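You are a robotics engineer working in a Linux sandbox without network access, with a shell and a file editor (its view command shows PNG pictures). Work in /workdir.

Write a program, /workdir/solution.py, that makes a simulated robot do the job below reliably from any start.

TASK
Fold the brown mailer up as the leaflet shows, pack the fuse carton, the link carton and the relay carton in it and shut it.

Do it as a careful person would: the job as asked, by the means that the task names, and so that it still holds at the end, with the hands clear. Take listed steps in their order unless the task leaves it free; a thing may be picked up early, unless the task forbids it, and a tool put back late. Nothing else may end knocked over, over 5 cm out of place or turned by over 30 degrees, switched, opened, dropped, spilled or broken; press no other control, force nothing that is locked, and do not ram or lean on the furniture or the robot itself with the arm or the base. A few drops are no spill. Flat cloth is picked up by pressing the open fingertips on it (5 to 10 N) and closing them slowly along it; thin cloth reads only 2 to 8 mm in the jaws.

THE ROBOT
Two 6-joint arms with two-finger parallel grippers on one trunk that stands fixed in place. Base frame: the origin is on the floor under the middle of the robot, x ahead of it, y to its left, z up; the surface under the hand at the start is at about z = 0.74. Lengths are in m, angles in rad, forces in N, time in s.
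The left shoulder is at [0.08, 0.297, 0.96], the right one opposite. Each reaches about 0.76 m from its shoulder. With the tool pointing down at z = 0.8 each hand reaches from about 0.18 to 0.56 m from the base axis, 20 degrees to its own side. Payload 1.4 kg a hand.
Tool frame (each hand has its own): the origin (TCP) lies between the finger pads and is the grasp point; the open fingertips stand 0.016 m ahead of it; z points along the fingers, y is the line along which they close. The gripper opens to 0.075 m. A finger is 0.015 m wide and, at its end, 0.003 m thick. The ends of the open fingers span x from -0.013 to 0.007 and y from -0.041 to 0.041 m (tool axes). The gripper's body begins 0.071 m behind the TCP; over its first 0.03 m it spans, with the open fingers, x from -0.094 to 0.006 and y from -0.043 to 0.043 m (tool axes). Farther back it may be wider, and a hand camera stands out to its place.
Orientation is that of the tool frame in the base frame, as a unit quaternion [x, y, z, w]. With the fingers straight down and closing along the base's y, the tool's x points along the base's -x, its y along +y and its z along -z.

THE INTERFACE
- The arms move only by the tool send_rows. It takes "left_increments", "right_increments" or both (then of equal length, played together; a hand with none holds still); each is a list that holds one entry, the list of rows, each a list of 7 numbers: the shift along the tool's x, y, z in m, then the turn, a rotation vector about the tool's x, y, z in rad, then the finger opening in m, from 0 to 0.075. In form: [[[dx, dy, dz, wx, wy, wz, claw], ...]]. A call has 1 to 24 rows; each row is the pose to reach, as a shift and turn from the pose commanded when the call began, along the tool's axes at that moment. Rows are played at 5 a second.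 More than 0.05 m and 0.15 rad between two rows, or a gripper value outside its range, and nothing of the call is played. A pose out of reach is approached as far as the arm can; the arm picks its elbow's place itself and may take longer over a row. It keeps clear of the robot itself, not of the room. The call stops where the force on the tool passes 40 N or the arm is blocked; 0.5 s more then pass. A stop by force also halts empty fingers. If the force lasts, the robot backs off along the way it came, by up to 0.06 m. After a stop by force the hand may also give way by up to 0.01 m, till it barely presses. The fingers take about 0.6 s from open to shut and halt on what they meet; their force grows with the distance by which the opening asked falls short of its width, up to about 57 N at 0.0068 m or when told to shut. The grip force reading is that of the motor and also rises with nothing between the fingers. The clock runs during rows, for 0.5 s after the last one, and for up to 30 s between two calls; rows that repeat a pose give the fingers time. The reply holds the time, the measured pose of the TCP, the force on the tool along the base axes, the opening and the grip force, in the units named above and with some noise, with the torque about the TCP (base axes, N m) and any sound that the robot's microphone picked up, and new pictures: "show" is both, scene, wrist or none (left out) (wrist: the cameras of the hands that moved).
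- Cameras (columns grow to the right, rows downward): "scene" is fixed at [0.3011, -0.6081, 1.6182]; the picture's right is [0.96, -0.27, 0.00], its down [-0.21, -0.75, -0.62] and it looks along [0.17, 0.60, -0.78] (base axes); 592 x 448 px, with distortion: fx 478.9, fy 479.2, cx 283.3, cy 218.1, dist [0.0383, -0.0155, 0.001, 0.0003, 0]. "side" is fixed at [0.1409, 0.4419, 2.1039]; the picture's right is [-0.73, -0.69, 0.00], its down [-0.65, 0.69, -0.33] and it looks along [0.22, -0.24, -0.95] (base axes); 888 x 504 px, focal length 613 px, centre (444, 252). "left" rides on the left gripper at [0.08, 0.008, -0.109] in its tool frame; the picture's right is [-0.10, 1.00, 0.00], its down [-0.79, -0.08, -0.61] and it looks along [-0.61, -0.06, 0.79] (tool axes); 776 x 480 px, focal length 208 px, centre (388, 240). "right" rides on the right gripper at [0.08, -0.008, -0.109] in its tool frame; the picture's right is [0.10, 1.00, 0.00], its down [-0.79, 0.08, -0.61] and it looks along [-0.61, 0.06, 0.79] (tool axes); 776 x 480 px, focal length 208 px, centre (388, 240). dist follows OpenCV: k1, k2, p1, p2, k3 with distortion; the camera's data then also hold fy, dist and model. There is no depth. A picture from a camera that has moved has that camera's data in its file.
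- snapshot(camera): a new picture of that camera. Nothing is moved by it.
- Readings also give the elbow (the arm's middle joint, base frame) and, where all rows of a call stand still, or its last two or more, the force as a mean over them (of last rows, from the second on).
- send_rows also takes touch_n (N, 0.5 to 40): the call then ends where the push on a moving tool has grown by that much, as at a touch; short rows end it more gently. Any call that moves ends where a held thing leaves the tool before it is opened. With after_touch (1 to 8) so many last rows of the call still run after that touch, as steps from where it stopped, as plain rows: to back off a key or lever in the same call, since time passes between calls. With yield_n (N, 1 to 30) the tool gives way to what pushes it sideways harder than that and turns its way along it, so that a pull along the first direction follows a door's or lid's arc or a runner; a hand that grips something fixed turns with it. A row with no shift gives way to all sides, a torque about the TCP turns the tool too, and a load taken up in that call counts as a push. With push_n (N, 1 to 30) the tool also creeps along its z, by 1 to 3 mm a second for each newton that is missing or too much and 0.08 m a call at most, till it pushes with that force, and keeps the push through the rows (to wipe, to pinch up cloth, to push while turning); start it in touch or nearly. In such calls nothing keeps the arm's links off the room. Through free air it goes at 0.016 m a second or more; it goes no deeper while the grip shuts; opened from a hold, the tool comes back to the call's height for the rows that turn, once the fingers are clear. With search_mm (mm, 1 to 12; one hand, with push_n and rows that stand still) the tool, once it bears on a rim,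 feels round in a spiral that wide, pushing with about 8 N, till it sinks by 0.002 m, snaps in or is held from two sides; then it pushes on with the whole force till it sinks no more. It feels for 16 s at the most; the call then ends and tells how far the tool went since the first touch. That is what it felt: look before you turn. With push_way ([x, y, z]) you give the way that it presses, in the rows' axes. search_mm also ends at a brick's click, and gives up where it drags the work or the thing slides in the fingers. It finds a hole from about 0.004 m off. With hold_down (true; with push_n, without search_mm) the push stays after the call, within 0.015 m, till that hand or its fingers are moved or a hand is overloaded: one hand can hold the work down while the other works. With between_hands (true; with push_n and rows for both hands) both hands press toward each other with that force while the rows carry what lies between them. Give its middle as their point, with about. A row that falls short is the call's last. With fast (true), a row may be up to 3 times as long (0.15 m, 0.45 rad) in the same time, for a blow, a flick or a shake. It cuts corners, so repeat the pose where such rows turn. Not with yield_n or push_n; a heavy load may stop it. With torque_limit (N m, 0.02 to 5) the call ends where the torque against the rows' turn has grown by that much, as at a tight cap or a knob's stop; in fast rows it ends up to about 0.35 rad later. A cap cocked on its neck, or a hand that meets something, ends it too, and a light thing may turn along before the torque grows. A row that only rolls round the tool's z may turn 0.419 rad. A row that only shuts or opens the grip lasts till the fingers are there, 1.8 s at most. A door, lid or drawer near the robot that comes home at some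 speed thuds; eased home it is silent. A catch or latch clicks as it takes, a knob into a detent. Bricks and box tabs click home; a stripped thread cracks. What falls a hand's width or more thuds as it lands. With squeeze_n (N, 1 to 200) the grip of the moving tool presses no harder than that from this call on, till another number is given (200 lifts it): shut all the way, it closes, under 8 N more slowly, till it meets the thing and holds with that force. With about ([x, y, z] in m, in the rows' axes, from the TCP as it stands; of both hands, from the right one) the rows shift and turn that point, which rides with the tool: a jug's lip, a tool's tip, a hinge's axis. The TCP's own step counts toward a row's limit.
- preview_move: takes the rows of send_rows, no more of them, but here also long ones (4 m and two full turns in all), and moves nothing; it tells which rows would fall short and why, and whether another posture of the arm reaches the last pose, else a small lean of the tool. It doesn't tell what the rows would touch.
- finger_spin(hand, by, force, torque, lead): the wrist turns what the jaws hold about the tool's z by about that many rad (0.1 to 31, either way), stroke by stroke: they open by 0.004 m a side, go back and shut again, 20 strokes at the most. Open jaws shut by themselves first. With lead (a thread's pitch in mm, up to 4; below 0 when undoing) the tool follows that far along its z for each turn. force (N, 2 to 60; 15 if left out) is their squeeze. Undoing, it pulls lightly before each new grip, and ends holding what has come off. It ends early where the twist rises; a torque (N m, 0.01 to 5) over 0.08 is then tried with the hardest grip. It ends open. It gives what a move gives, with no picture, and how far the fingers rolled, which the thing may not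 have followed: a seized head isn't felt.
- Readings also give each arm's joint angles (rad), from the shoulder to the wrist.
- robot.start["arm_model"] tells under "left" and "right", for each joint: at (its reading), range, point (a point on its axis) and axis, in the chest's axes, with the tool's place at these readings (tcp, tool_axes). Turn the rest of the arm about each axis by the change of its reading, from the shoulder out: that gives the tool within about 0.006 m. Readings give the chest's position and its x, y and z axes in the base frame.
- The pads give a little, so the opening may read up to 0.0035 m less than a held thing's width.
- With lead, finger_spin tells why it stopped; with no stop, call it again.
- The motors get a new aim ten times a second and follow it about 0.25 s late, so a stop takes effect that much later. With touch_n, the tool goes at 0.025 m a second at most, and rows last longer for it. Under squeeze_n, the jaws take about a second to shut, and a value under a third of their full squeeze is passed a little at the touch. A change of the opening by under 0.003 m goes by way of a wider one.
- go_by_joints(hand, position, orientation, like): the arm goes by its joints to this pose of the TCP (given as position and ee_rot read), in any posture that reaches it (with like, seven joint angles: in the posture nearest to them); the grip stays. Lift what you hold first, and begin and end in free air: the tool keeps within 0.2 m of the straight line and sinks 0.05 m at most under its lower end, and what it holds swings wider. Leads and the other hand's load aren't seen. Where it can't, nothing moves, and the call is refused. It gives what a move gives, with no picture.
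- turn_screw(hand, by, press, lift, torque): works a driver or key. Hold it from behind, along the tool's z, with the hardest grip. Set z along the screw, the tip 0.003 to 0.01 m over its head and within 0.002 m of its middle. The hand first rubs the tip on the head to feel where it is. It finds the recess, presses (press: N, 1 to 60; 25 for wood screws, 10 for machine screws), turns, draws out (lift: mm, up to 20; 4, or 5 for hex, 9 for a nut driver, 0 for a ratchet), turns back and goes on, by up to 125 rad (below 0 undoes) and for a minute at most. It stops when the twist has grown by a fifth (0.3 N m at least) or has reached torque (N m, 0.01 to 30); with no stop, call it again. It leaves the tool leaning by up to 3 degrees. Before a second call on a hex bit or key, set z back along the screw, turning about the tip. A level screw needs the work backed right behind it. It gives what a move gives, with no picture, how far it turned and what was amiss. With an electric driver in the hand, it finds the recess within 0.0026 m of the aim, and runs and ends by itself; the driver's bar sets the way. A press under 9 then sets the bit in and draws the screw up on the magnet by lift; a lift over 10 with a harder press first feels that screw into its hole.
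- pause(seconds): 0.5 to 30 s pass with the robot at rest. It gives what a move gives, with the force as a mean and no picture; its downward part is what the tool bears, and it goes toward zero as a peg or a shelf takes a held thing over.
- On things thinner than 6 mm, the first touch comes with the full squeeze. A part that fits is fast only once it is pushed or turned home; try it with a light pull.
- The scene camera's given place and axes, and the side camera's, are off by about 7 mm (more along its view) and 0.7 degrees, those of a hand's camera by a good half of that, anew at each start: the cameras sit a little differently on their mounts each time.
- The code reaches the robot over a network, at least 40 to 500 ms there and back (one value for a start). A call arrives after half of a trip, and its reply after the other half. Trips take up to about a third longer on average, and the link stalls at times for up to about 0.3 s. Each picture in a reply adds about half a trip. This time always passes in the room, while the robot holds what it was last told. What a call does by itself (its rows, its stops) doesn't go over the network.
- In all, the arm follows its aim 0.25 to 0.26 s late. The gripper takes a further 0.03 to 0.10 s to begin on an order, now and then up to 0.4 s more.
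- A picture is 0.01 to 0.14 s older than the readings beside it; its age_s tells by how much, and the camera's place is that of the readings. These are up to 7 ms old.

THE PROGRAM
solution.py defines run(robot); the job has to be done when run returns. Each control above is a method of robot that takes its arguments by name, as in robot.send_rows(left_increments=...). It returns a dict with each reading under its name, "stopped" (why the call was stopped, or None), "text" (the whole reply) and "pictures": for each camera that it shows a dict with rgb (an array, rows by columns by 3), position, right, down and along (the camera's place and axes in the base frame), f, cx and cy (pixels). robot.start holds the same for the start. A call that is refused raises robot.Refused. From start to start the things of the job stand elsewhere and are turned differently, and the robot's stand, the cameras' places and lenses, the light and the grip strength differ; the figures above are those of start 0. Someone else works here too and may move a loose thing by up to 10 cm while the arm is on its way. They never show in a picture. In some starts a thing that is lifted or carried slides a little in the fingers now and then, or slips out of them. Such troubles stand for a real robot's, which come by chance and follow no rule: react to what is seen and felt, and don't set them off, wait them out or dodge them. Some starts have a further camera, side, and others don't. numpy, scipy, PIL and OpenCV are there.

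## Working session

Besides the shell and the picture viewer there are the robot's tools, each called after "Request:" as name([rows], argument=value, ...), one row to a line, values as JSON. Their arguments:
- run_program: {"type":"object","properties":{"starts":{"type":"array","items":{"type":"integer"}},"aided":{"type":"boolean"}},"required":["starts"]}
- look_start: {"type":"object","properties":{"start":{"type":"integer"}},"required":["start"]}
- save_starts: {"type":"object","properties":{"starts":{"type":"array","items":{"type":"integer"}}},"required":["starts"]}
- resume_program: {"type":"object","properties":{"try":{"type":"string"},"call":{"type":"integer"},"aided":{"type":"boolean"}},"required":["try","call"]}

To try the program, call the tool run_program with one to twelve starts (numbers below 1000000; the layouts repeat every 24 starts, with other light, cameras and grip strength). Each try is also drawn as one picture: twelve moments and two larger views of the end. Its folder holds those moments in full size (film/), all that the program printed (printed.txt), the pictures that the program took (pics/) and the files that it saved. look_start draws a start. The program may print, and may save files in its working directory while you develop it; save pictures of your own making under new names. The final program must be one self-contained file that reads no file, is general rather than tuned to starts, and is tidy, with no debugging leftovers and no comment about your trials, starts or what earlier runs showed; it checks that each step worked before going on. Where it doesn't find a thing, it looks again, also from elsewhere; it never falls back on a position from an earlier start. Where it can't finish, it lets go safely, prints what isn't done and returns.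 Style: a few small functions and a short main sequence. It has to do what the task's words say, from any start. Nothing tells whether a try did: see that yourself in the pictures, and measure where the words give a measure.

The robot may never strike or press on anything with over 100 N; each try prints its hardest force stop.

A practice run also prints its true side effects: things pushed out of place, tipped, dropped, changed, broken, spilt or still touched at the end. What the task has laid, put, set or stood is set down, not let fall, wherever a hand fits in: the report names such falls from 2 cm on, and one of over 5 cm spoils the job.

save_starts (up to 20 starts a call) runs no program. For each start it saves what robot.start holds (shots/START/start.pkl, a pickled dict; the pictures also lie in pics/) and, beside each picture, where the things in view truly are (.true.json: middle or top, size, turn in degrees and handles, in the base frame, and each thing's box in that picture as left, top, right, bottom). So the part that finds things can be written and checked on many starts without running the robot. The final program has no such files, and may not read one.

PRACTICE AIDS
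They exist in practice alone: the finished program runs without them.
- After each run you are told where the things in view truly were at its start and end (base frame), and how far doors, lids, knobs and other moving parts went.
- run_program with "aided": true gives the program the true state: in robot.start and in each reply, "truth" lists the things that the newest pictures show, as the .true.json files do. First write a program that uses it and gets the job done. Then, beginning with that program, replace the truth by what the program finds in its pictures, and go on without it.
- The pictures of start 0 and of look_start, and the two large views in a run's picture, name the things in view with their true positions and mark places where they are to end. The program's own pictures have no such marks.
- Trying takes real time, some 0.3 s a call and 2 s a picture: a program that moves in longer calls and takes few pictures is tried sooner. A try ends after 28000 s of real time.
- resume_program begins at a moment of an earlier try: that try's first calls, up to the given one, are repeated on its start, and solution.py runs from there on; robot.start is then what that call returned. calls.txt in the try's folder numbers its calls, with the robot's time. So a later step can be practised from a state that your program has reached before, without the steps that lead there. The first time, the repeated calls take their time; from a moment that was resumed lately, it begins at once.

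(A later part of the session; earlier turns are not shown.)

```bash
cd /workdir && cat src/50_fold.py
```

```text
FRICTION = 0.65


class Worker:
    """A hand at the mailer. Its steps are given from the mailer's middle: x to the hand's own side, y away."""

    def __init__(self, mailer, side, heading=-90):
        self.mailer, self.cell, self.hand = mailer, mailer.cell, mailer.cell.hands[side]
        self.side, self.heading, self.flip = side, heading, np.diag([1, side, 1, 1])

    @property
    def other(self):
        return Worker(self.mailer, -self.side, self.heading)

    @property
    def frame(self):
        return self.mailer.pose @ pose(axes=turn(Z, -90 - self.heading)) @ np.diag([self.side, 1, 1, 1])

    def placed(self, step):
        step = moved(self.frame, step)
        return Step(step.pose @ self.flip, step.gap, step.push * np.repeat([1, self.side], 3))

    def local(self, tool):
        return inv(self.frame) @ tool @ self.flip

    def move(self, *steps, **options):
        self.cell.move({self.hand: [self.placed(step) for step in steps]}, **options)

    def look(self, expect=()):
        self.mailer.look("scene", self.hand.name, expect=expect)

    def approach(self, step):
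        """Swing to a step near the mailer, look from there, and follow if it has been moved meanwhile."""
        for _ in range(3):
            self.cell.swing({self.hand: self.placed(step)})
            self.look()
            if norm(offset(self.hand.step.pose, self.placed(step).pose)[:3]) < 15:
                return
        raise Trouble("the mailer does not stay in its place")

    def shift(self, *shifts, gap=None, **options):
        """Stop pressing, then go to places given from where the hand is."""
        here = Step(self.local(self.hand.step.pose), self.hand.gap if gap is None else gap)
        self.move(here, here, *[shifted(here, shift) for shift in shifts], **options)

    def pinch(self, step):
        self.move(step._replace(gap=0), settle=3, squeeze_n=200)
        require(1.2 < self.hand.opening < 6, "the fingers have missed the card")


def shifted(step, shift):
    return Step(pose(shift) @ step.pose, step.gap)


def toward(angle):
    return turn(-Y, angle) @ X


def leaning(angle, tilt=35):
    """Tool axes for fingers that lie flat on a panel which has risen by this angle."""
    return turn(-Y, angle - 90) @ pointing(90, tilt)


def arc(start, end):
    return np.linspace(start, end, int(abs(end - start) / 7) + 2)


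def rest(cell, *hands, out=370):
    cell.swing({hand: Step(pose([300, -hand.side * out, 960], pointing(0, 0)), 60) for hand in hands or cell.hands.values()})


def survey(mailer):
    """Find the blank, and picture it from postures like those of the work to come."""
    cell, shots = mailer.cell, []
    postures = [((230, 0, 110), leaning(90, 28)), ((190, 0, 90), leaning(40)), ((150, 60, 110), pointing(134, 38, -120)),
                ((60, -20, 90), leaning(90)), ((40, 0, 90), leaning(122)), ((25, -59, 90), pointing(180, 33)),
                ((60, -60, 100), pointing(90, 0)), ((200, -90, 180), pointing(100, 5))]
    rest(cell)
    views = cell.views()
    mailer.pose = lying(400, 0, -90)
    for worker in Worker(mailer, -1), Worker(mailer, 1):
        for place, axes in postures:
            cell.swing({worker.hand: worker.placed(touch(np.array(place), axes, 16 * Z, 60))})
            shots.append((*cell.views(worker.hand.name), worker.hand, worker.hand.joints))
        rest(cell, worker.hand)
    scene, = cell.views("scene")
    require(np.mean(scene.table[views[0].card]) < 0.004, "the blank has been moved meanwhile")
    mailer.find(views)
    calibrate(cell, mailer, scene, shots)


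def press(worker, place, axes, gap, force):
    steps = [touch(place, axes, (6, 0, 16), gap, -push * Z) for push in (0, force)]
    worker.cell.swing({worker.hand: worker.placed(shifted(steps[0], 90 * Z))})
    worker.move(shifted(steps[0], 6 * Z))
    worker.move(*steps, speed=15)


def glide(middle, way, degrees):
    """Stages of a turn about a point which at the same time goes its way."""
    return [pose(share * way) @ hinge(middle, Z, share * degrees) for share in np.linspace(0, 1, 12)]


def upright(hand, place):
    """The steepest tool axes with which the arm reaches a place on the table."""
    way = (place - hand.chain.points[0])[:2]
    heading = np.degrees(np.arctan2(way[1], way[0]))
    return pointing(heading, max(-8, (norm(way) - 440) / 4.3), -heading)


def press_tracks(cell, stages):
    """The ways of two small panels, one for each hand, that stay in easy reach for as many stages as can be."""
    spots = [(x, y, CARD) for x, y in both_halves([(0, -85), (127, -88), (135, 0), (203, 0), (127, 88), (118, 185), (0, 265)])]
    tracks = np.array([carry(stage, spots) for stage in stages]).swapaxes(0, 1)

    def merit(pair):
        reach = np.max([norm((track - hand.chain.points[0])[:, :2], axis=1) for track, hand in zip(pair, cell.hands.values())], 0)
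        fine = (reach < 520) & (np.min(pair, 0)[:, 0] > 345) & ((pair[0] - pair[1])[:, 1] > 170)
        return np.cumprod(fine).sum(), -reach.max()

    best = max(((left, right) for left in tracks for right in tracks), key=merit)
    require(merit(best)[0] > 1, "the blank cannot be reached with both hands")
    return np.array(best)[:, :merit(best)[0]]


def drag(mailer, way, degrees):
    """Slide and turn the flat blank under the fingertips of both hands."""
    cell, paths = mailer.cell, {}
    stages = [stage @ mailer.pose for stage in glide(carry(mailer.pose, MIDDLE), 1.1 * way, 1.1 * degrees)]
    for hand, places in zip(cell.hands.values(), press_tracks(cell, stages)):
        pushes = [8 * (FRICTION * step / (norm(step) + 0.05) - Z) for step in np.diff(places, axis=0, append=places[-1:])]
        paths[hand] = [touch(place, upright(hand, place), (3, 0, 16), 0, push) for place, push in zip(places, pushes)]
    cell.swing({hand: shifted(path[0], 70 * Z) for hand, path in paths.items()})
    cell.move({hand: [shifted(path[0], 6 * Z)] for hand, path in paths.items()})
    cell.move({hand: [shifted(path[0], 0 * Z), *path] for hand, path in paths.items()}, speed=25)
    cell.move({hand: [shifted(path[-1], height * Z) for height in (0, 90)] for hand, path in paths.items()})
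    note(f" drag {len(places)} aimed {stages[len(places) - 1][:2, 3].round()} {heading_of(stages[len(places) - 1]):.0f}")


def sideways(side, out):
    """The pose at which the front wall faces one hand and the lid the other."""
    return lying(398, -side * out, 90 - 90 * side)


def line_up(mailer, side):
    """Bring the blank near, then turn it sideways."""
    goal = sideways(side, 30)
    for _ in range(9):
        mailer.search()
        way, degrees = carry(goal, MIDDLE) - carry(mailer.pose, MIDDLE), heading_of(goal @ inv(mailer.pose))
        if abs(way[0]) < 15 and abs(way[1]) < 30 and abs(degrees) < 8:
            return rest(mailer.cell)
        drag(mailer, way, degrees if norm(way) < 70 else 0)
    raise Trouble("the blank does not follow the fingers")


def span(worker, crease, width, now, force=18, squeeze=14):
    """Grip a panel between its crease and its edge and tip it up, so that the edge stays off the table."""
    x, y, _ = crease = crease + CARD / 2 * Z
    width = (width * toward(now) + CARD / 2 * toward(now - 90))[0]
    gap, wide, angle = width + 7, min(75, width + 12), 52 - now

    def at_edge(clear, push=0 * Z):
        return touch(np.array([x + width + clear, y, 0]), leaning(84, 28), (6, -gap / 2, 16), gap, push)

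    def at_crease(tip, inside, spread, order, push=force, share=1):
        return touch(crease - inside * X, leaning(90 + tip, 28), (6, spread / 2, 16), order,
                     -push * Z, (6, spread * (share - 0.5), 16))

    worker.approach(shifted(at_edge(5), 65 * Z))
    worker.move(shifted(at_edge(5), 6 * Z))
    worker.move(at_edge(5, -2 * Z), at_edge(-2, -2 * Z - 2 * X), speed=20, settle=1)
    inside = x + 2 - carry(worker.local(worker.hand.at), (6, gap / 2, 16))[0]
    worker.move(at_crease(-2.6, inside, gap, gap, 4, 0.5), at_crease(-2.6, inside, gap, gap, share=0.85), settle=1)
    worker.move(at_crease(-2.6, inside, gap - 2, 0, share=0.85), settle=1, squeeze_n=squeeze)
    worker.move(*[at_crease(tip, inside, gap - 2, 0) for tip in (-2, -1.4, -0.8, -0.2, 0.4, 1.2, 3, 5)],
                *[at_crease(tip, inside - 3.5, width, 0) for tip in arc(10, angle)], speed=40)
    note(f"span {angle:.0f} inside {inside:.0f} g {worker.hand.opening - width:.1f}")
    if worker.hand.opening > width - 9:
        worker.move(*[at_crease(angle - 12, inside - 3.5, width, order, push)
                      for order, push in [(0, force), (wide, force / 2), (wide, 0)]], speed=40)
    worker.shift(15 * Z, speed=40, squeeze_n=200)
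    worker.move(shifted(at_edge(5), 65 * Z))


def on_card(crease, angle, reach, force=0 * Z):
    """The fingers pinching a panel that stands at an angle, so far from its crease."""
    return touch(crease + reach * toward(angle), leaning(angle), 16 * Z, 0, force)


def take_edge(worker, name, crease, width):
    """Tip a flat panel up, get the outer finger under it and pinch it. Gives how far from the crease."""
    angles, reach = worker.mailer.angles, width - 24
    for _ in range(4):
        if angles[name] < 18:
            span(worker, crease, width, max(0, angles[name]))
            worker.look({name: 15})
    require(angles[name] >= 18, "the edge stays on the table")
    pinch = on_card(crease, 38, reach)
    ready = pinch._replace(gap=2 * (reach * toward(38)[2] - 8) / toward(38)[0])
    worker.cell.swing({worker.hand: worker.placed(shifted(ready, [35, 0, 45]))})
    worker.move(shifted(ready, 35 * X), ready, speed=40)
    worker.pinch(pinch)
    note("scoop")
    return reach


def work_crease(worker, steps, seconds, **options):
    """Card springs back: bend the panel far over and let the crease set there."""
    worker.move(*steps, **options)
    for _ in range(seconds // 20):
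        worker.cell.pause(20)
    note("over")


def let_go(worker, gap=26, back=60):
    worker.shift(0 * Z, -back * worker.local(worker.hand.at)[:3, 2], gap=gap, speed=60)
    note(" left")


def tow(worker, goal):
    """Slide the mailer to a pose by the wall that the hand pinches."""
    mailer, hand = worker.mailer, worker.hand
    stages = glide(mailer.pose[:3, 3], (goal - mailer.pose)[:3, 3], heading_of(goal @ inv(mailer.pose)))
    worker.cell.move({hand: [moved(stage, hand.step) for stage in stages]})
    mailer.pose = goal


def raise_front(mailer, side):
    worker, crease = Worker(mailer, side, 90 - 90 * side), np.array([59, 28, CARD / 2])
    reach = take_edge(worker, "front", crease, 62.7)
    over = [on_card(crease, angle, reach, -angle / 35 * Z) for angle in arc(84, 139)]
    work_crease(worker, [on_card(crease, angle, reach, -2 * Z) for angle in arc(38, 84)] + over, 60)
    worker.move(*over[::-1])
    tow(worker, sideways(side, -45))
    let_go(worker)
    rest(worker.cell, worker.hand)
    mailer.look(expect={"front": 83})
    require(mailer.angles["front"] > 70, "the front wall has sprung back")


def raise_back(mailer, side):
    """The back wall is led by the tuck flap, at the far end of the lid, while the other hand holds the floor down."""
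    worker, crease = Worker(mailer, side, 90 + 90 * side), np.array([59, 0, CARD / 2])
    reach = take_edge(worker, "tuck", crease + 177.2 * X, 57.1)

    def lift(angle, force=0):
        return on_card(crease + 177.2 * toward(angle), np.interp(angle, [48, 142], [38, 112]), reach,
                       1.5 * toward(angle + 90) - force * toward(angle))

    press(worker.other, np.array([20, -10, CARD]), leaning(74, 16), 0, 12)
    worker.move(*[lift(angle) for angle in arc(3, 98)], lift(98, 5))
    note(" 98")
    worker.other.shift(75 * toward(80), [140, 0, 80])
    rest(worker.cell, worker.other.hand)
    over = [lift(angle, np.interp(angle, [98, 125], [5, 3])) for angle in arc(98, 142)]
    work_crease(worker, over, 60)
    worker.move(*over[::-1], *[lift(angle, 3) for angle in arc(98, 84)])
    let_go(worker)
    worker.shift([-130, 0, 10])
    mailer.look(expect={"back": 79, "tuck": -7})
    require(mailer.angles["back"] > 60, "the back wall has sprung back")


def front_grip(gap=0, force=0):
    return touch(np.array([25, -59, 40]), pointing(180, 33), 16 * Z, gap, -force * Z)


def release(mailer):
    if mailer.holder:
        let_go(Worker(mailer, mailer.holder.side))
        rest(mailer.cell, mailer.holder)
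        mailer.holder = None


def hold_front(worker):
    """Pinch the front wall and press it to the table."""
    def ready():
        return moved(hinge(-59 * Y, X, 90 - worker.mailer.angles["front"]), front_grip(30))

    if worker.mailer.holder is not worker.hand:
        release(worker.mailer)
        worker.approach(shifted(ready(), 60 * Z))
        worker.move(ready(), speed=60)
        worker.pinch(ready())
        worker.mailer.holder = worker.hand
        worker.move(front_grip(0, 8))
        note(" hold front")


def face_robot(worker):
    hold_front(worker)
    worker.move(front_grip(0, 1))
    tow(worker, lying(420, 0, -90))
    worker.move(front_grip(0, 8))
    worker.mailer.look()
    require(abs(heading_of(worker.mailer.pose) + 90) < 8, "the mailer has not turned along")


def fold_flap(worker, name):
    """Lead an ear or a wing round its upright crease with a fingertip."""
    parent, crease, axis, _ = PANELS[name, 1]
    angles = worker.mailer.angles

    def lead(angle, clear=6):
        along, lever, force, axes = {
            "front ear": (-89, 39, 0, pointing(190, 35)),
            "back ear": (89, 39, 0.7, pointing(134, 38, -120)),
            "wing": (192, 46, 2, pointing(np.interp(angle, [0, 110], [174, 148]), 56))}[name]
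        frame = panel_frames(angles)[parent] @ hinge(crease, axis, angle)
        spot = crease[0] + np.interp(angle, [0, 60], [47, lever]), along, -clear
        return touch(carry(frame, spot), axes, 16 * Z, 0, force * angle / 150 * frame[:3, 2])

    hold_front(worker.other)
    worker.approach(shifted(lead(0, 30), [70, 0, 60]))
    worker.move(shifted(lead(0, 30), 40 * X), lead(0, 30))
    work_crease(worker, [lead(angle) for angle in arc(0, 152)], 20, speed=50)
    worker.move(*[lead(angle) for angle in arc(152, 70)], speed=50)
    worker.shift([70, -10, 40])
    worker.look({(name, worker.side): 88})
    require(angles[name, worker.side] > 65, f"the {name} has sprung back")


def tuck_grip(angles, gap=0, force=0):
    frames, nod = panel_frames(angles), sum(angles.get(name, 0) for name in ("back", "lid", "tuck")) - 90
    return touch(carry(frames["tuck"], (56, 273, CARD / 2)), turn(X, max(6, nod)) @ pointing(180, 42), 16 * Z, gap,
                 -force * frames["lid"][:3, 1])


def pinch_tuck(worker):
    """Take the standing lid by the corner of its tuck flap and draw it upright."""
    angles = worker.mailer.angles
    worker.approach(shifted(tuck_grip(angles, 70), [90, -20, 0]))
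    worker.move(shifted(tuck_grip(angles, 70), 60 * X), tuck_grip(angles, 70), speed=60)
    worker.pinch(tuck_grip(angles))
    worker.move(tuck_grip({"back": 90}, force=3), speed=40)
    note(" upright")


def roll_side(worker):
    crease, rim, holder = np.array([103.4, 0, CARD / 2]), np.array([100, -5, 64.5]), worker.other

    def under(angle):
        """The shut fingers under the flap: at first its edge rests on their sloping back, then their tip leads it."""
        edge, slope = crease + 130 * toward(angle) + CARD / 2 * toward(angle - 90), max(angle, 49)
        tip = edge - np.interp(angle, [12, 50], [20, 25]) * toward(slope) + 3.5 * toward(slope - 90)
        return touch(tip + np.interp(angle, [30, 80], [-42, -15]) * Y, leaning(33, 25), 16 * Z)

    def astride(angle, reach=38):
        """The inner finger on the inner wall as it points at an angle, the outer one behind the outer wall."""
        inner = rim + reach * toward(angle) + 4.5 * toward(angle - 90)
        lean = max(30, angle / 2 - 45)
        gap = np.clip((rim[0] + 4.5 - inner[0]) / toward(lean)[2], 0, 75)
        return touch(inner, leaning(lean, 25), (0, gap / 2, 16), gap)

    clicks = worker.cell.clicks
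    hold_front(holder)
    worker.approach(shifted(under(12), [40, 0, 50]))
    holder.move(front_grip(), moved(pose(32 * Z) @ hinge(np.array([25, 0, 40]), Y, 3), front_grip()))
    note("lifted")
    worker.move(shifted(under(12), 40 * X), under(12), speed=50)
    holder.move(front_grip(), front_grip(0, 14), speed=50)
    note("down")
    for part in (arc(12, 30), arc(30, 60), arc(60, 90)):
        worker.move(*[under(angle) for angle in part], speed=50)
        note(f" under {part[-1]}")
    for start in range(90, 270, 30):
        worker.move(*[astride(angle) for angle in arc(start, start + 30)], speed=50)
        note(f"astride {start + 30}")
    worker.move(astride(270)._replace(gap=0), settle=3)
    note("squeezed", holder.hand.name)
    if worker.cell.clicks == clicks:
        worker.move(astride(250), speed=30)
        release(worker.mailer)
        pinch_tuck(holder)
        note("lid held")
        worker.move(astride(270), astride(270)._replace(gap=0), settle=3, speed=30)
        note("squeezed", worker.hand.name)
        worker.move(astride(270)._replace(gap=0, push=np.r_[-10 * Z, 0, 0, 0]), settle=2)
        note(" pushed")
        holder.shift(0 * Z, [70, -10, 0], gap=40)
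        rest(holder.cell, holder.hand)
    let_go(worker, 36, 80)
    worker.mailer.look(expect=dict.fromkeys([(name, worker.side) for name in ("outer", "rim", "inner")], 90))
    require(worker.mailer.angles["outer", worker.side] > 75, "the side wall has come undone")
```

```bash
cd /workdir && cat src/30_arm.py src/20_model.py
```

```text
HAND_WEIGHT_AT = np.array([-35, 0, -85])
SAG = np.array([0, 1, 3.2, 3.1, 13, 7.5]) * 1e-5  # rad for each mm of lever
STIFFNESS = np.array([260, 320, 270, 24, 16, 10])  # N m for each rad

NO_PUSH = np.zeros(6)

Step = namedtuple("Step", "pose gap push", defaults=(0, NO_PUSH))


def touch(place, axes, point, gap=0, force=0 * Z, acting=None):
    """The step that brings a point of the hand to a place, pushing there or at another point."""
    lever = axes @ (point if acting is None else acting)
    return Step(pose(place - axes @ point, axes), gap, np.r_[force, np.cross(lever, force)])


def moved(frame, step):
    return Step(frame @ step.pose, step.gap, (step.push.reshape(2, 3) @ frame[:3, :3].T).ravel())


class Trouble(Exception):
    """A step did not work."""


def require(condition, complaint):
    if not condition:
        raise Trouble(complaint)


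class Hand:
    """One arm. Poses are true ones in mm; bias holds by how much its joints are misread."""

    def __init__(self, name, start):
        self.name, self.side = name, 1 if name == "right" else -1
        self.chain = Chain(start["arm_model"][name], np.array(start["chest position"]))
        self.bias, self.base = np.zeros(6), np.eye(4)
        self.gap = 1000 * start[name + "_finger_gap"]
        self.read(start)
        self.plan, self.push = self.joints, NO_PUSH
        self.mount = inv(self.chain.forward(self.joints)[0]) @ camera_pose(start["pictures"][name])

    def read(self, reply):
        joints = np.array(reply[self.name + "_joint angles"])[self.chain.used]
        told = pose(1000 * np.array(reply[self.name + "_position"]),
                    Rotation.from_quat(reply[self.name + "_ee_rot"]).as_matrix())
        exact = self.chain.inverse(told, joints)
        self.joints = joints if exact is None else exact
        self.force = np.array(reply[self.name + "_ft_force"])
        self.opening = 1000 * reply[self.name + "_finger_gap"]

    def bend(self, joints):
        """The true joint angles: misread by a bias, and sagging under the hand's weight."""
        tool, jacobian = self.chain.forward(joints)
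        lever = jacobian[2] + np.cross(jacobian[3:].T, tool[:3, :3] @ HAND_WEIGHT_AT)[:, 2]
        return joints + self.bias - SAG * lever

    def true(self, joints):
        return self.base @ self.chain.forward(self.bend(joints))[0]

    @property
    def at(self):
        return self.true(self.joints)

    @property
    def step(self):
        return Step(self.true(self.plan), self.gap, self.push)

    def solve(self, goal, near):
        joints = self.chain.inverse(np.linalg.inv(self.base) @ goal, near, self.bend)
        if joints is None:
            raise Trouble(f"the {self.name} hand cannot reach {goal[:3, 3].round()} {goal[:3,2].round(2)}")
        return joints

    def reaches(self, *steps):
        return all(self.chain.inverse(inv(self.base) @ step.pose, self.chain.guess(step.pose), self.bend) is not None
                   for step in steps)

    def order(self, joints, push):
        """The pose to command so that the soft joints press with this force."""
        torques = self.chain.forward(joints)[1].T @ push / 1000
        return self.chain.forward(np.clip(joints + torques / STIFFNESS, *self.chain.limits.T))[0]

    def rows(self, path, counts):
        rows, joints = [], self.plan
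        for last, step, count in zip(path, path[1:], counts):
            for share in np.arange(1, count + 1) / count:
                joints = self.solve(last.pose @ nudge(share * offset(last.pose, step.pose)), joints)
                rows.append((joints, step.gap, last.push + share * (step.push - last.push)))
        return rows

    def increments(self, rows):
        start = self.order(self.plan, self.push)
        return [(np.r_[offset(start, self.order(joints, push)), gap] / [1e3, 1e3, 1e3, 1, 1, 1, 1e3]).tolist()
                for joints, gap, push in rows]


def row_count(last, step, speed, times=1):
    way = offset(last.pose, step.pose)
    return 1 + int(times * max(norm(way[:3]) / (0.2 * speed), norm(way[3:]) / 0.12,
                               norm((step.push - last.push)[:3]) / 6))


class Cell:
    def __init__(self, robot):
        self.robot, self.reply, self.clicks = robot, robot.start, 0
        self.left, self.right = Hand("left", robot.start), Hand("right", robot.start)
        self.hands = {-1: self.left, 1: self.right}
        self.scene = camera_pose(robot.start["pictures"]["scene"])

    def take(self, reply):
        self.reply = reply
        self.clicks += "click" in reply["text"]
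        for hand in self.hands.values():
            hand.read(reply)

    def pause(self, seconds):
        self.take(self.robot.pause(seconds=seconds))

    def views(self, *cameras):
        self.pause(0.5)
        eyes = {"scene": self.scene, **{hand.name: hand.at @ hand.mount for hand in self.hands.values()}}
        return [View(self.robot.snapshot(camera=name)["pictures"][name], eyes[name]) for name in cameras or eyes]

    def move(self, paths, speed=100, settle=0, **options):
        """Take each hand through its steps on straight lines, the hands keeping pace with each other."""
        paths = {hand: [hand.step, *steps] for hand, steps in paths.items()}
        counts = np.max([[row_count(*pair, speed) for pair in zip(path, path[1:])] for path in paths.values()], 0)
        rows = {hand: hand.rows(path, counts) for hand, path in paths.items()}
        self.play({hand: own + own[-1:] * settle for hand, own in rows.items()}, options)

    def swing(self, steps, **options):
        """Take each hand to its step through free air, all joints turning evenly."""
        ways = {hand: hand.solve(step.pose, hand.chain.guess(step.pose)) - hand.plan for hand, step in steps.items()}
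        count = max(row_count(Step(hand.true(hand.plan + way * i / 8)), Step(hand.true(hand.plan + way * (i + 1) / 8)), 200, 8)
                    for hand, way in ways.items() for i in range(8))
        self.play({hand: [(hand.plan + way * (i + 1) / count, steps[hand].gap, NO_PUSH) for i in range(count)]
                   for hand, way in ways.items()}, options)

    def play(self, rows, options):
        for first in range(0, max(map(len, rows.values())), 24):
            parts = {hand: own[first:first + 24] for hand, own in rows.items()}
            self.take(self.robot.send_rows(
                **{hand.name + "_increments": [hand.increments(part)] for hand, part in parts.items()}, **options))
            if self.reply["stopped"] or "out of reach" in self.reply["text"]:
                for hand in self.hands.values():
                    hand.plan, hand.push = hand.joints, NO_PUSH
                raise Trouble(f"a move was stopped: {self.reply['stopped'] or 'out of reach'}")
            for hand, part in parts.items():
                hand.plan, hand.gap, hand.push = part[-1]


# The blank as it lies flat, in mm: x to the right, y toward the lid, z up from the table.
CARD = 3.0
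MIDDLE = np.array([0, 45, CARD])


def both_halves(half):
    return half + [(-x, y) for x, y in half[::-1]]


def blank_panels():
    """name: (parent, point on the crease, axis of the crease, outline)"""
    ear = [(100, 62), (151, 62), (154.5, 66), (154.5, 104), (130, 117.5), (100, 120)]
    panels = {
        "floor": (None, (0, 0), X, both_halves([(103.4, -59), (103.4, 59)])),
        "front": ("floor", (0, -59), -X, both_halves(
            [(4, -112), (8, -115), (10, -121.7), (100, -121.7), (100, -59)])),
        "back": ("floor", (0, 59), X, both_halves([(100, 59), (100, 121.8)])),
        "lid": ("back", (0, 121.8), X, both_halves([(92, 121.8), (92, 236.2)])),
        "tuck": ("lid", (0, 236.2), X, both_halves(
            [(87.3, 236.2), (87.3, 271), (84.4, 282), (76, 290.4), (65, 293.3)])),
    }
    for side in (1, -1):
        for name, parent, crease, outline in [
            ("front ear", "front", 100, [(x, -y) for x, y in ear[::-1]]),
            ("back ear", "back", 100, ear),
            ("outer", "floor", 103.4, [(103.4, -60), (166.4, -60), (166.4, 60), (103.4, 60)]),
            ("rim", ("outer", side), 166.4, [(166.4, -56), (173.2, -56), (173.2, 56), (166.4, 56)]),
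            ("inner", ("rim", side), 173.2, [(173.2, -56), (233.5, -53), (233.5, 53), (173.2, 56)]),
            ("wing", "lid", 92, [(92, 124), (102, 126), (115, 133), (130, 148), (146, 172),
                                 (146, 211), (92, 229.5)]),
        ]:
            panels[name, side] = (parent, (side * crease, 0), -side * Y,
                                  [(side * x, y) for x, y in outline[::side]])
    return {name: (parent, np.r_[point, CARD / 2], axis, np.array(outline, float))
            for name, (parent, point, axis, outline) in panels.items()}


PANELS = blank_panels()


def panel_frames(angles):
    frames = {None: np.eye(4)}
    for name, (parent, point, axis, _) in PANELS.items():
        frames[name] = frames[parent] @ hinge(point, axis, angles.get(name, 0))
    return frames
```

```bash
cd /workdir && cat src/40_see.py src/60_pack.py src/70_shut.py src/90_main.py
```

```text
class Mailer:
    """Where the mailer is and how far each of its panels is folded, as last seen."""

    def __init__(self, cell):
        self.cell, self.pose, self.angles = cell, None, dict.fromkeys(PANELS, 0)
        self.bent, self.holder = [], None

    def numbers(self):
        return np.r_[self.pose[:2, 3], heading_of(self.pose), [self.angles[name] for name in self.bent]]

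    def arrange(self, numbers):
        self.pose = lying(*numbers[:3])
        self.angles.update(zip(self.bent, numbers[3:]))
        return self.pose @ np.array([frame for name, frame in panel_frames(self.angles).items() if name])

    def merit(self, views):
        def overlap(numbers):
            frames = self.arrange(numbers)
            return sum(view.overlap(frames) for view in views)
        return overlap

    def find(self, views):
        """Search the whole table for the flat blank."""
        borders = [view.card & (cv2.dilate(np.uint8(view.table), np.ones((7, 7))) > 0) for view in views]
        places = [place for view, border in zip(views, borders) if border.any()
                  for place in view.ground(np.argwhere(border)[::5, ::-1]) if norm(place[:2]) < 750]
        if not places:
            raise Trouble("no card is seen on the table")
        merit = self.merit(views)
        starts = [(*(np.median(places, 0) - turn(Z, heading) @ MIDDLE)[:2], heading) for heading in range(0, 360, 30)]
        self.arrange(max((climb(merit, start, [8, 8, 3]) for start in starts), key=merit))

    def fit(self, views):
        start, count, merit = self.numbers(), len(self.bent), self.merit(views)
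        start = climb(lambda numbers: merit(numbers) - 3 * abs(numbers - start).sum(), start, [5, 5, 2] + count * [4])
        fit_edges(views, lambda change: self.arrange(start + change), np.array([20, 20, 10] + count * [6]), [8, 5, 3])

    def search(self):
        views = self.cell.views()
        self.find(views)
        self.fit(views)

    def look(self, *cameras, expect=()):
        """Measure the mailer anew. expect: the angles at which the panels that have just been worked should stand."""
        self.angles.update(expect)
        self.bent += [name for name in expect if name not in self.bent]
        self.fit(self.cell.views(*cameras))


def calibrate(cell, mailer, scene, shots):
    """Learn from pictures of the flat blank how the arms are misread and how the cameras sit."""
    start, eye, mounts = mailer.numbers(), cell.scene, {hand: hand.mount for hand in cell.hands.values()}

    def arrange(numbers):
        cell.scene = scene.eye = eye @ nudge(numbers[3:9])
        for (hand, mount), own in zip(mounts.items(), numbers[9:].reshape(2, 3, 6)):
            shoulder = pose(hand.chain.points[0])
            hand.bias, hand.mount, hand.base = own[0], mount @ nudge(own[1]), shoulder @ nudge(own[2]) @ inv(shoulder)
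        for view, hand, joints in shots:
            view.eye = hand.true(joints) @ hand.mount
        return mailer.arrange(start + numbers[:3])

    arm = np.r_[0.01, 0.01, 0.01, 0.05, 0.03, 0.03, np.repeat([4, 0.007, 15, 0.02], 3)]
    fit_edges([scene] + [view for view, *_ in shots], arrange,
              np.r_[40, 40, 8, np.repeat([10, 0.012], 3), arm, arm], [40, 30, 20, 12, 6, 3, 3])


Carton = namedtuple("Carton", "name size colour place")
CARTONS = [Carton("fuse carton", (85, 34, 28), (358, 16, 0.5), (-48, 6)),
           Carton("link carton", (75, 40, 24), (50, 9, 0.58), (45, 6)),
           Carton("relay carton", (50, 36, 30), (218, 16, 0.5), (-3, 6))]
CORNERS = np.array([(x, y, z) for x in (-0.5, 0.5) for y in (-0.5, 0.5) for z in (0, 1)])
COMPASS = np.array([turn(Z, angle)[:2, 0] for angle in range(0, 360, 15)]).T


def spot_carton(view, carton):
    """The poses at which a carton would look like a patch of its colour in a view, each with its miss in mm."""
    sides, label = view.coloured(*carton.colour), (view.cover == 0) & (view.hsv[..., 2] > 125)
    mask = cv2.morphologyEx(np.uint8(sides | label), cv2.MORPH_CLOSE, np.ones((5, 5)))
    patches = cv2.connectedComponents(cv2.morphologyEx(mask, cv2.MORPH_OPEN, np.ones((3, 3))))[1]
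    found = []
    for patch in np.flatnonzero(np.bincount(patches[sides & (patches > 0)]) > 20):
        pixels = np.argwhere(patches == patch)[:, ::-1]
        extent, middle = (pixels @ COMPASS).max(0) + 0.5, view.ground(pixels.mean(0), carton.size[2] / 2)[0]
        if norm(middle[:2]) < 950 and middle[0] > 150:
            fit = min((least_squares(lambda numbers: (view.project(CORNERS * carton.size, lying(*numbers)) @ COMPASS).max(0) - extent,
                                     [*middle[:2], heading], max_nfev=15) for heading in (5, 65, 125)), key=lambda fit: fit.cost)
            miss = np.sqrt(np.mean(fit.fun ** 2))
            if miss < 0.8 + 0.04 * np.ptp(pixels, axis=0).mean():
                found.append(((miss + 0.5) * norm(middle - view.eye[:3, 3]) / view.focal[0], lying(*fit.x)))
    return found


def locate(views, carton):
    """The pose of a carton according to the view that shows it best, or None."""
    return min([spot for view in views for spot in spot_carton(view, carton)], key=lambda spot: spot[0], default=(0, None))[1]


def shows(view, carton, frame):
    """Whether a view has a carton's colour where that carton should be."""
    mask = np.zeros(view.tint.shape, np.uint8)
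    cv2.fillConvexPoly(mask, cv2.convexHull(np.int32(view.project(CORNERS * carton.size, frame))), 1)
    trace("shows", np.sum(view.coloured(*carton.colour) & (mask > 0)) / max(1, mask.sum()))
    return np.sum(view.coloured(*carton.colour) & (mask > 0)) > 0.1 * mask.sum()


SHELF = [(530, 385), (470, 462), (440, 395)]


def seek(cell, *cartons):
    """Look for cartons, from other places too, and give their poses."""
    views = []
    for out in (370, 520, 240):
        rest(cell, out=out)
        views += cell.views()
        frames = [locate(views, carton) for carton in cartons]
        if all(frame is not None for frame in frames):
            return frames
    raise Trouble("a carton is not found")


def carton_grip(carton, skew=0, lean=0, tilt=32):
    """The open fingers at both long sides of a carton, in its own axes."""
    _, width, height = carton.size
    return touch((height - 15) * Z, turn(Z, skew) @ turn(X, lean) @ pointing(0, tilt), 16 * Z, min(75, width + 24 + abs(skew) / 2))


def choose_grip(hand, frame, grips):
    ends = sorted([frame, frame @ hinge(Z, Z, 180)], key=lambda end: end[:3, 0] @ hand.step.pose[:3, 0])
    for grip, end in product(grips, ends):
        if hand.reaches(*[shifted(moved(end, grip), shift) for shift in (0 * Z, 70 * Z)]):
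            return end, grip
    raise Trouble("the carton is out of reach")


def pick(cell, carton, frame, grips):
    """Lift a carton with the first of the grips that is in reach. Gives the hand and that grip."""
    hand = cell.left if frame[1, 3] > 0 else cell.right
    frame, grip = choose_grip(hand, frame, grips)
    for _ in range(3):
        cell.swing({hand: shifted(moved(frame, grip), 70 * Z)})
        frame = locate(cell.views(hand.name), carton)
        require(frame is not None, f"the {carton.name} is no longer there")
        frame, grip = choose_grip(hand, frame, grips)
        above = shifted(moved(frame, grip), 70 * Z)
        if row_count(hand.step, above, 50) < 3:
            break
    cell.move({hand: [above, moved(frame, grip)]}, speed=60)
    grip = grip._replace(gap=0)
    cell.move({hand: [moved(frame, grip)]}, settle=4, squeeze_n=25)
    cell.move({hand: [shifted(moved(frame, grip), 40 * Z)]}, speed=60)
    note(f"picked {carton.name}", hand.name)
    require(abs(hand.opening - carton.size[1]) < 12, f"the {carton.name} is not in the fingers")
    return hand, grip


def set_down(cell, hand, step, height, clear):
    cell.move({hand: [shifted(step, height * Z), shifted(step, 8 * Z)]})
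    cell.move({hand: [step._replace(push=np.r_[-2 * Z, 0, 0, 0])]}, speed=20)
    note(" down")
    step = step._replace(gap=min(75, hand.opening + clear))
    cell.move({hand: [step, step, step, shifted(step, 85 * Z)]}, speed=60)


def park(cell, carton):
    """Set a carton aside, clear of the blank and of the hands' ways, and turned as it is to be packed."""
    frame, *others = seek(cell, carton, *[other for other in CARTONS if other != carton])
    turns = sorted(product((0, 12, -12, 25, -25), (0, 8, -8, 16, -16, 25, -25), (10, 0, 20, 30, 40)),
                   key=lambda turns: abs(turns[0]) + 1.5 * abs(turns[1]))
    hand, grip = pick(cell, carton, frame, [carton_grip(carton, *each) for each in turns])
    spot = max([(x, -hand.side * y) for x, y in SHELF], key=lambda spot: min(90, *[norm(other[:2, 3] - spot) for other in others]))
    set_down(cell, hand, moved(lying(*spot, 90 - heading_of(grip.pose @ hinge(Z, Z, 90))), grip), 40, 20)


def pack(mailer, carton):
    cell, place = mailer.cell, pose([*carton.place, CARD], turn(Z, 90))
    release(mailer)
    hand, grip = pick(cell, carton, *seek(cell, carton), [carton_grip(carton)])
    beside = moved(mailer.pose @ pose([230 * hand.side, 0, 40], turn(Z, 90)), grip)
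    cell.move({hand: [beside]})
    mailer.look("scene", hand.name)
    cell.move({hand: [shifted(beside, 42 * Z)]})
    set_down(cell, hand, moved(mailer.pose @ place, grip), 79, 7)
    note("packed", hand.name)
    require(shows(*cell.views(hand.name), carton, mailer.pose @ place), f"the {carton.name} is not seen in the mailer")
    cell.move({hand: [shifted(beside, 60 * Z)._replace(gap=60)]})


def fold_tuck(worker):
    """Crease the tuck flap, with the lid leant back to suit the wrist. Its spring is what will hold the lid shut."""
    steps = [tuck_grip({"back": 87, "lid": -0.33 * angle, "tuck": angle}, force=2) for angle in arc(12, 114)]
    steps += [tuck_grip({"back": 88, "lid": 0.7 * (60 - angle), "tuck": angle}, force=2) for angle in arc(114, 58)]
    hold_front(worker.other)
    pinch_tuck(worker)
    worker.move(*steps[:16], speed=60)
    note("tuck bent")
    worker.move(*steps[16:], speed=60)
    let_go(worker, back=50)
    worker.look({"back": 87, "lid": -5, "tuck": 60})
    require(worker.mailer.angles["tuck"] > 40, "the tuck flap has sprung back")
    release(worker.mailer)


def shut(mailer):
    pusher, guide = Worker(mailer, -1), Worker(mailer, 1)

    def on_lid(lid, clear=4, force=0):
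        spot = np.interp(lid, [20, 55], [72, 60]), np.interp(lid, [20, 55], [218, 208]), -clear
        return touch(carry(panel_frames({"back": 90, "lid": lid})["lid"], spot), pointing(180, 60), 16 * Z, 0, -force * Z)

    def on_tuck(lid, tuck, clear=4):
        spot = 50, np.interp(lid, [57, 70], [278, 268]), -clear
        frame = panel_frames({"back": 90, "lid": lid, "tuck": tuck})["tuck"]
        return touch(carry(frame, spot), pointing(125, 45), 16 * Z, 0, max(0, tuck - 60) / 25 * frame[:3, 2])

    pusher.approach(shifted(on_lid(mailer.angles["lid"], 35), 70 * X))
    pusher.move(on_lid(mailer.angles["lid"], 35), *[on_lid(lid) for lid in arc(mailer.angles["lid"], 55)], speed=50)
    note("lid 55")
    mailer.angles["lid"] = 55
    guide.approach(shifted(on_tuck(55, 45, 25), [30, 0, 30]))
    guide.move(on_tuck(55, 45, 15), *[on_tuck(55, tuck) for tuck in arc(50, 112)], speed=40)
    note("tuck 112", "right")
    for lid, tuck in [(59, 111), (63, 108), (67, 105), (70, 103)]:
        mailer.cell.move({pusher.hand: [pusher.placed(on_lid(lid))], guide.hand: [guide.placed(on_tuck(lid, tuck))]}, speed=30)
        note(f" in {lid}")
    note("in", "right")
    guide.shift([20, -30, 15], [90, -50, 70], speed=50)
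    pusher.move(*[on_lid(lid) for lid in arc(70, 90)], on_lid(91, force=6), speed=30)
    note("pressed")
    mailer.cell.pause(20)
    pusher.shift(20 * Z, [70, -20, 90], speed=50)
    rest(mailer.cell)
    mailer.look(expect={"back": 90, "lid": 88, "tuck": 90})
    note("shut")
    require(mailer.angles["lid"] > 80, "the lid has come up again")


def clear_off(mailer):
    """Let go, back out of the work and take both hands to rest."""
    cell, mailer.holder = mailer.cell, None
    for hand in cell.hands.values():
        here = Step(hand.step.pose, min(75, hand.opening + 20))
        if here.pose[2, 3] < 940 or here.pose[0, 3] > 340:
            out = shifted(here, -60 * here.pose[:3, 2])
            cell.move({hand: [here, here, out, shifted(out, max(0, 860 - out.pose[2, 3]) * Z)]}, speed=60, squeeze_n=200)
    rest(cell)


def attempt(mailer, work, *arguments):
    """Do a piece of work; where it goes wrong, back off and begin it again."""
    for left in (2, 1, 0):
        try:
            return work(*arguments)
        except (Trouble, mailer.cell.robot.Refused) as trouble:
            print(f"{work.__name__}: {trouble}")
            clear_off(mailer)
            require(left, work.__name__)


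def run(robot):
    cell = Cell(robot)
    mailer = Mailer(cell)
    left, right, do = Worker(mailer, -1), Worker(mailer, 1), partial(attempt, mailer)
    do(survey, mailer)
    for carton in CARTONS:
        do(park, cell, carton)
    side = 1 if abs(heading_of(mailer.pose)) < 90 else -1
    do(line_up, mailer, side)
    do(raise_front, mailer, side)
    do(raise_back, mailer, -side)
    first, second = Worker(mailer, side), Worker(mailer, -side)
    do(face_robot, second)
    for worker, name in product((first, second), ("back ear", "front ear")):
        do(fold_flap, worker, name)
    for worker in second, first:
        do(roll_side, worker)
    for carton in CARTONS:
        do(pack, mailer, carton)
    for worker in right, left:
        do(fold_flap, worker, "wing")
    do(fold_tuck, left)
    do(shut, mailer)
```

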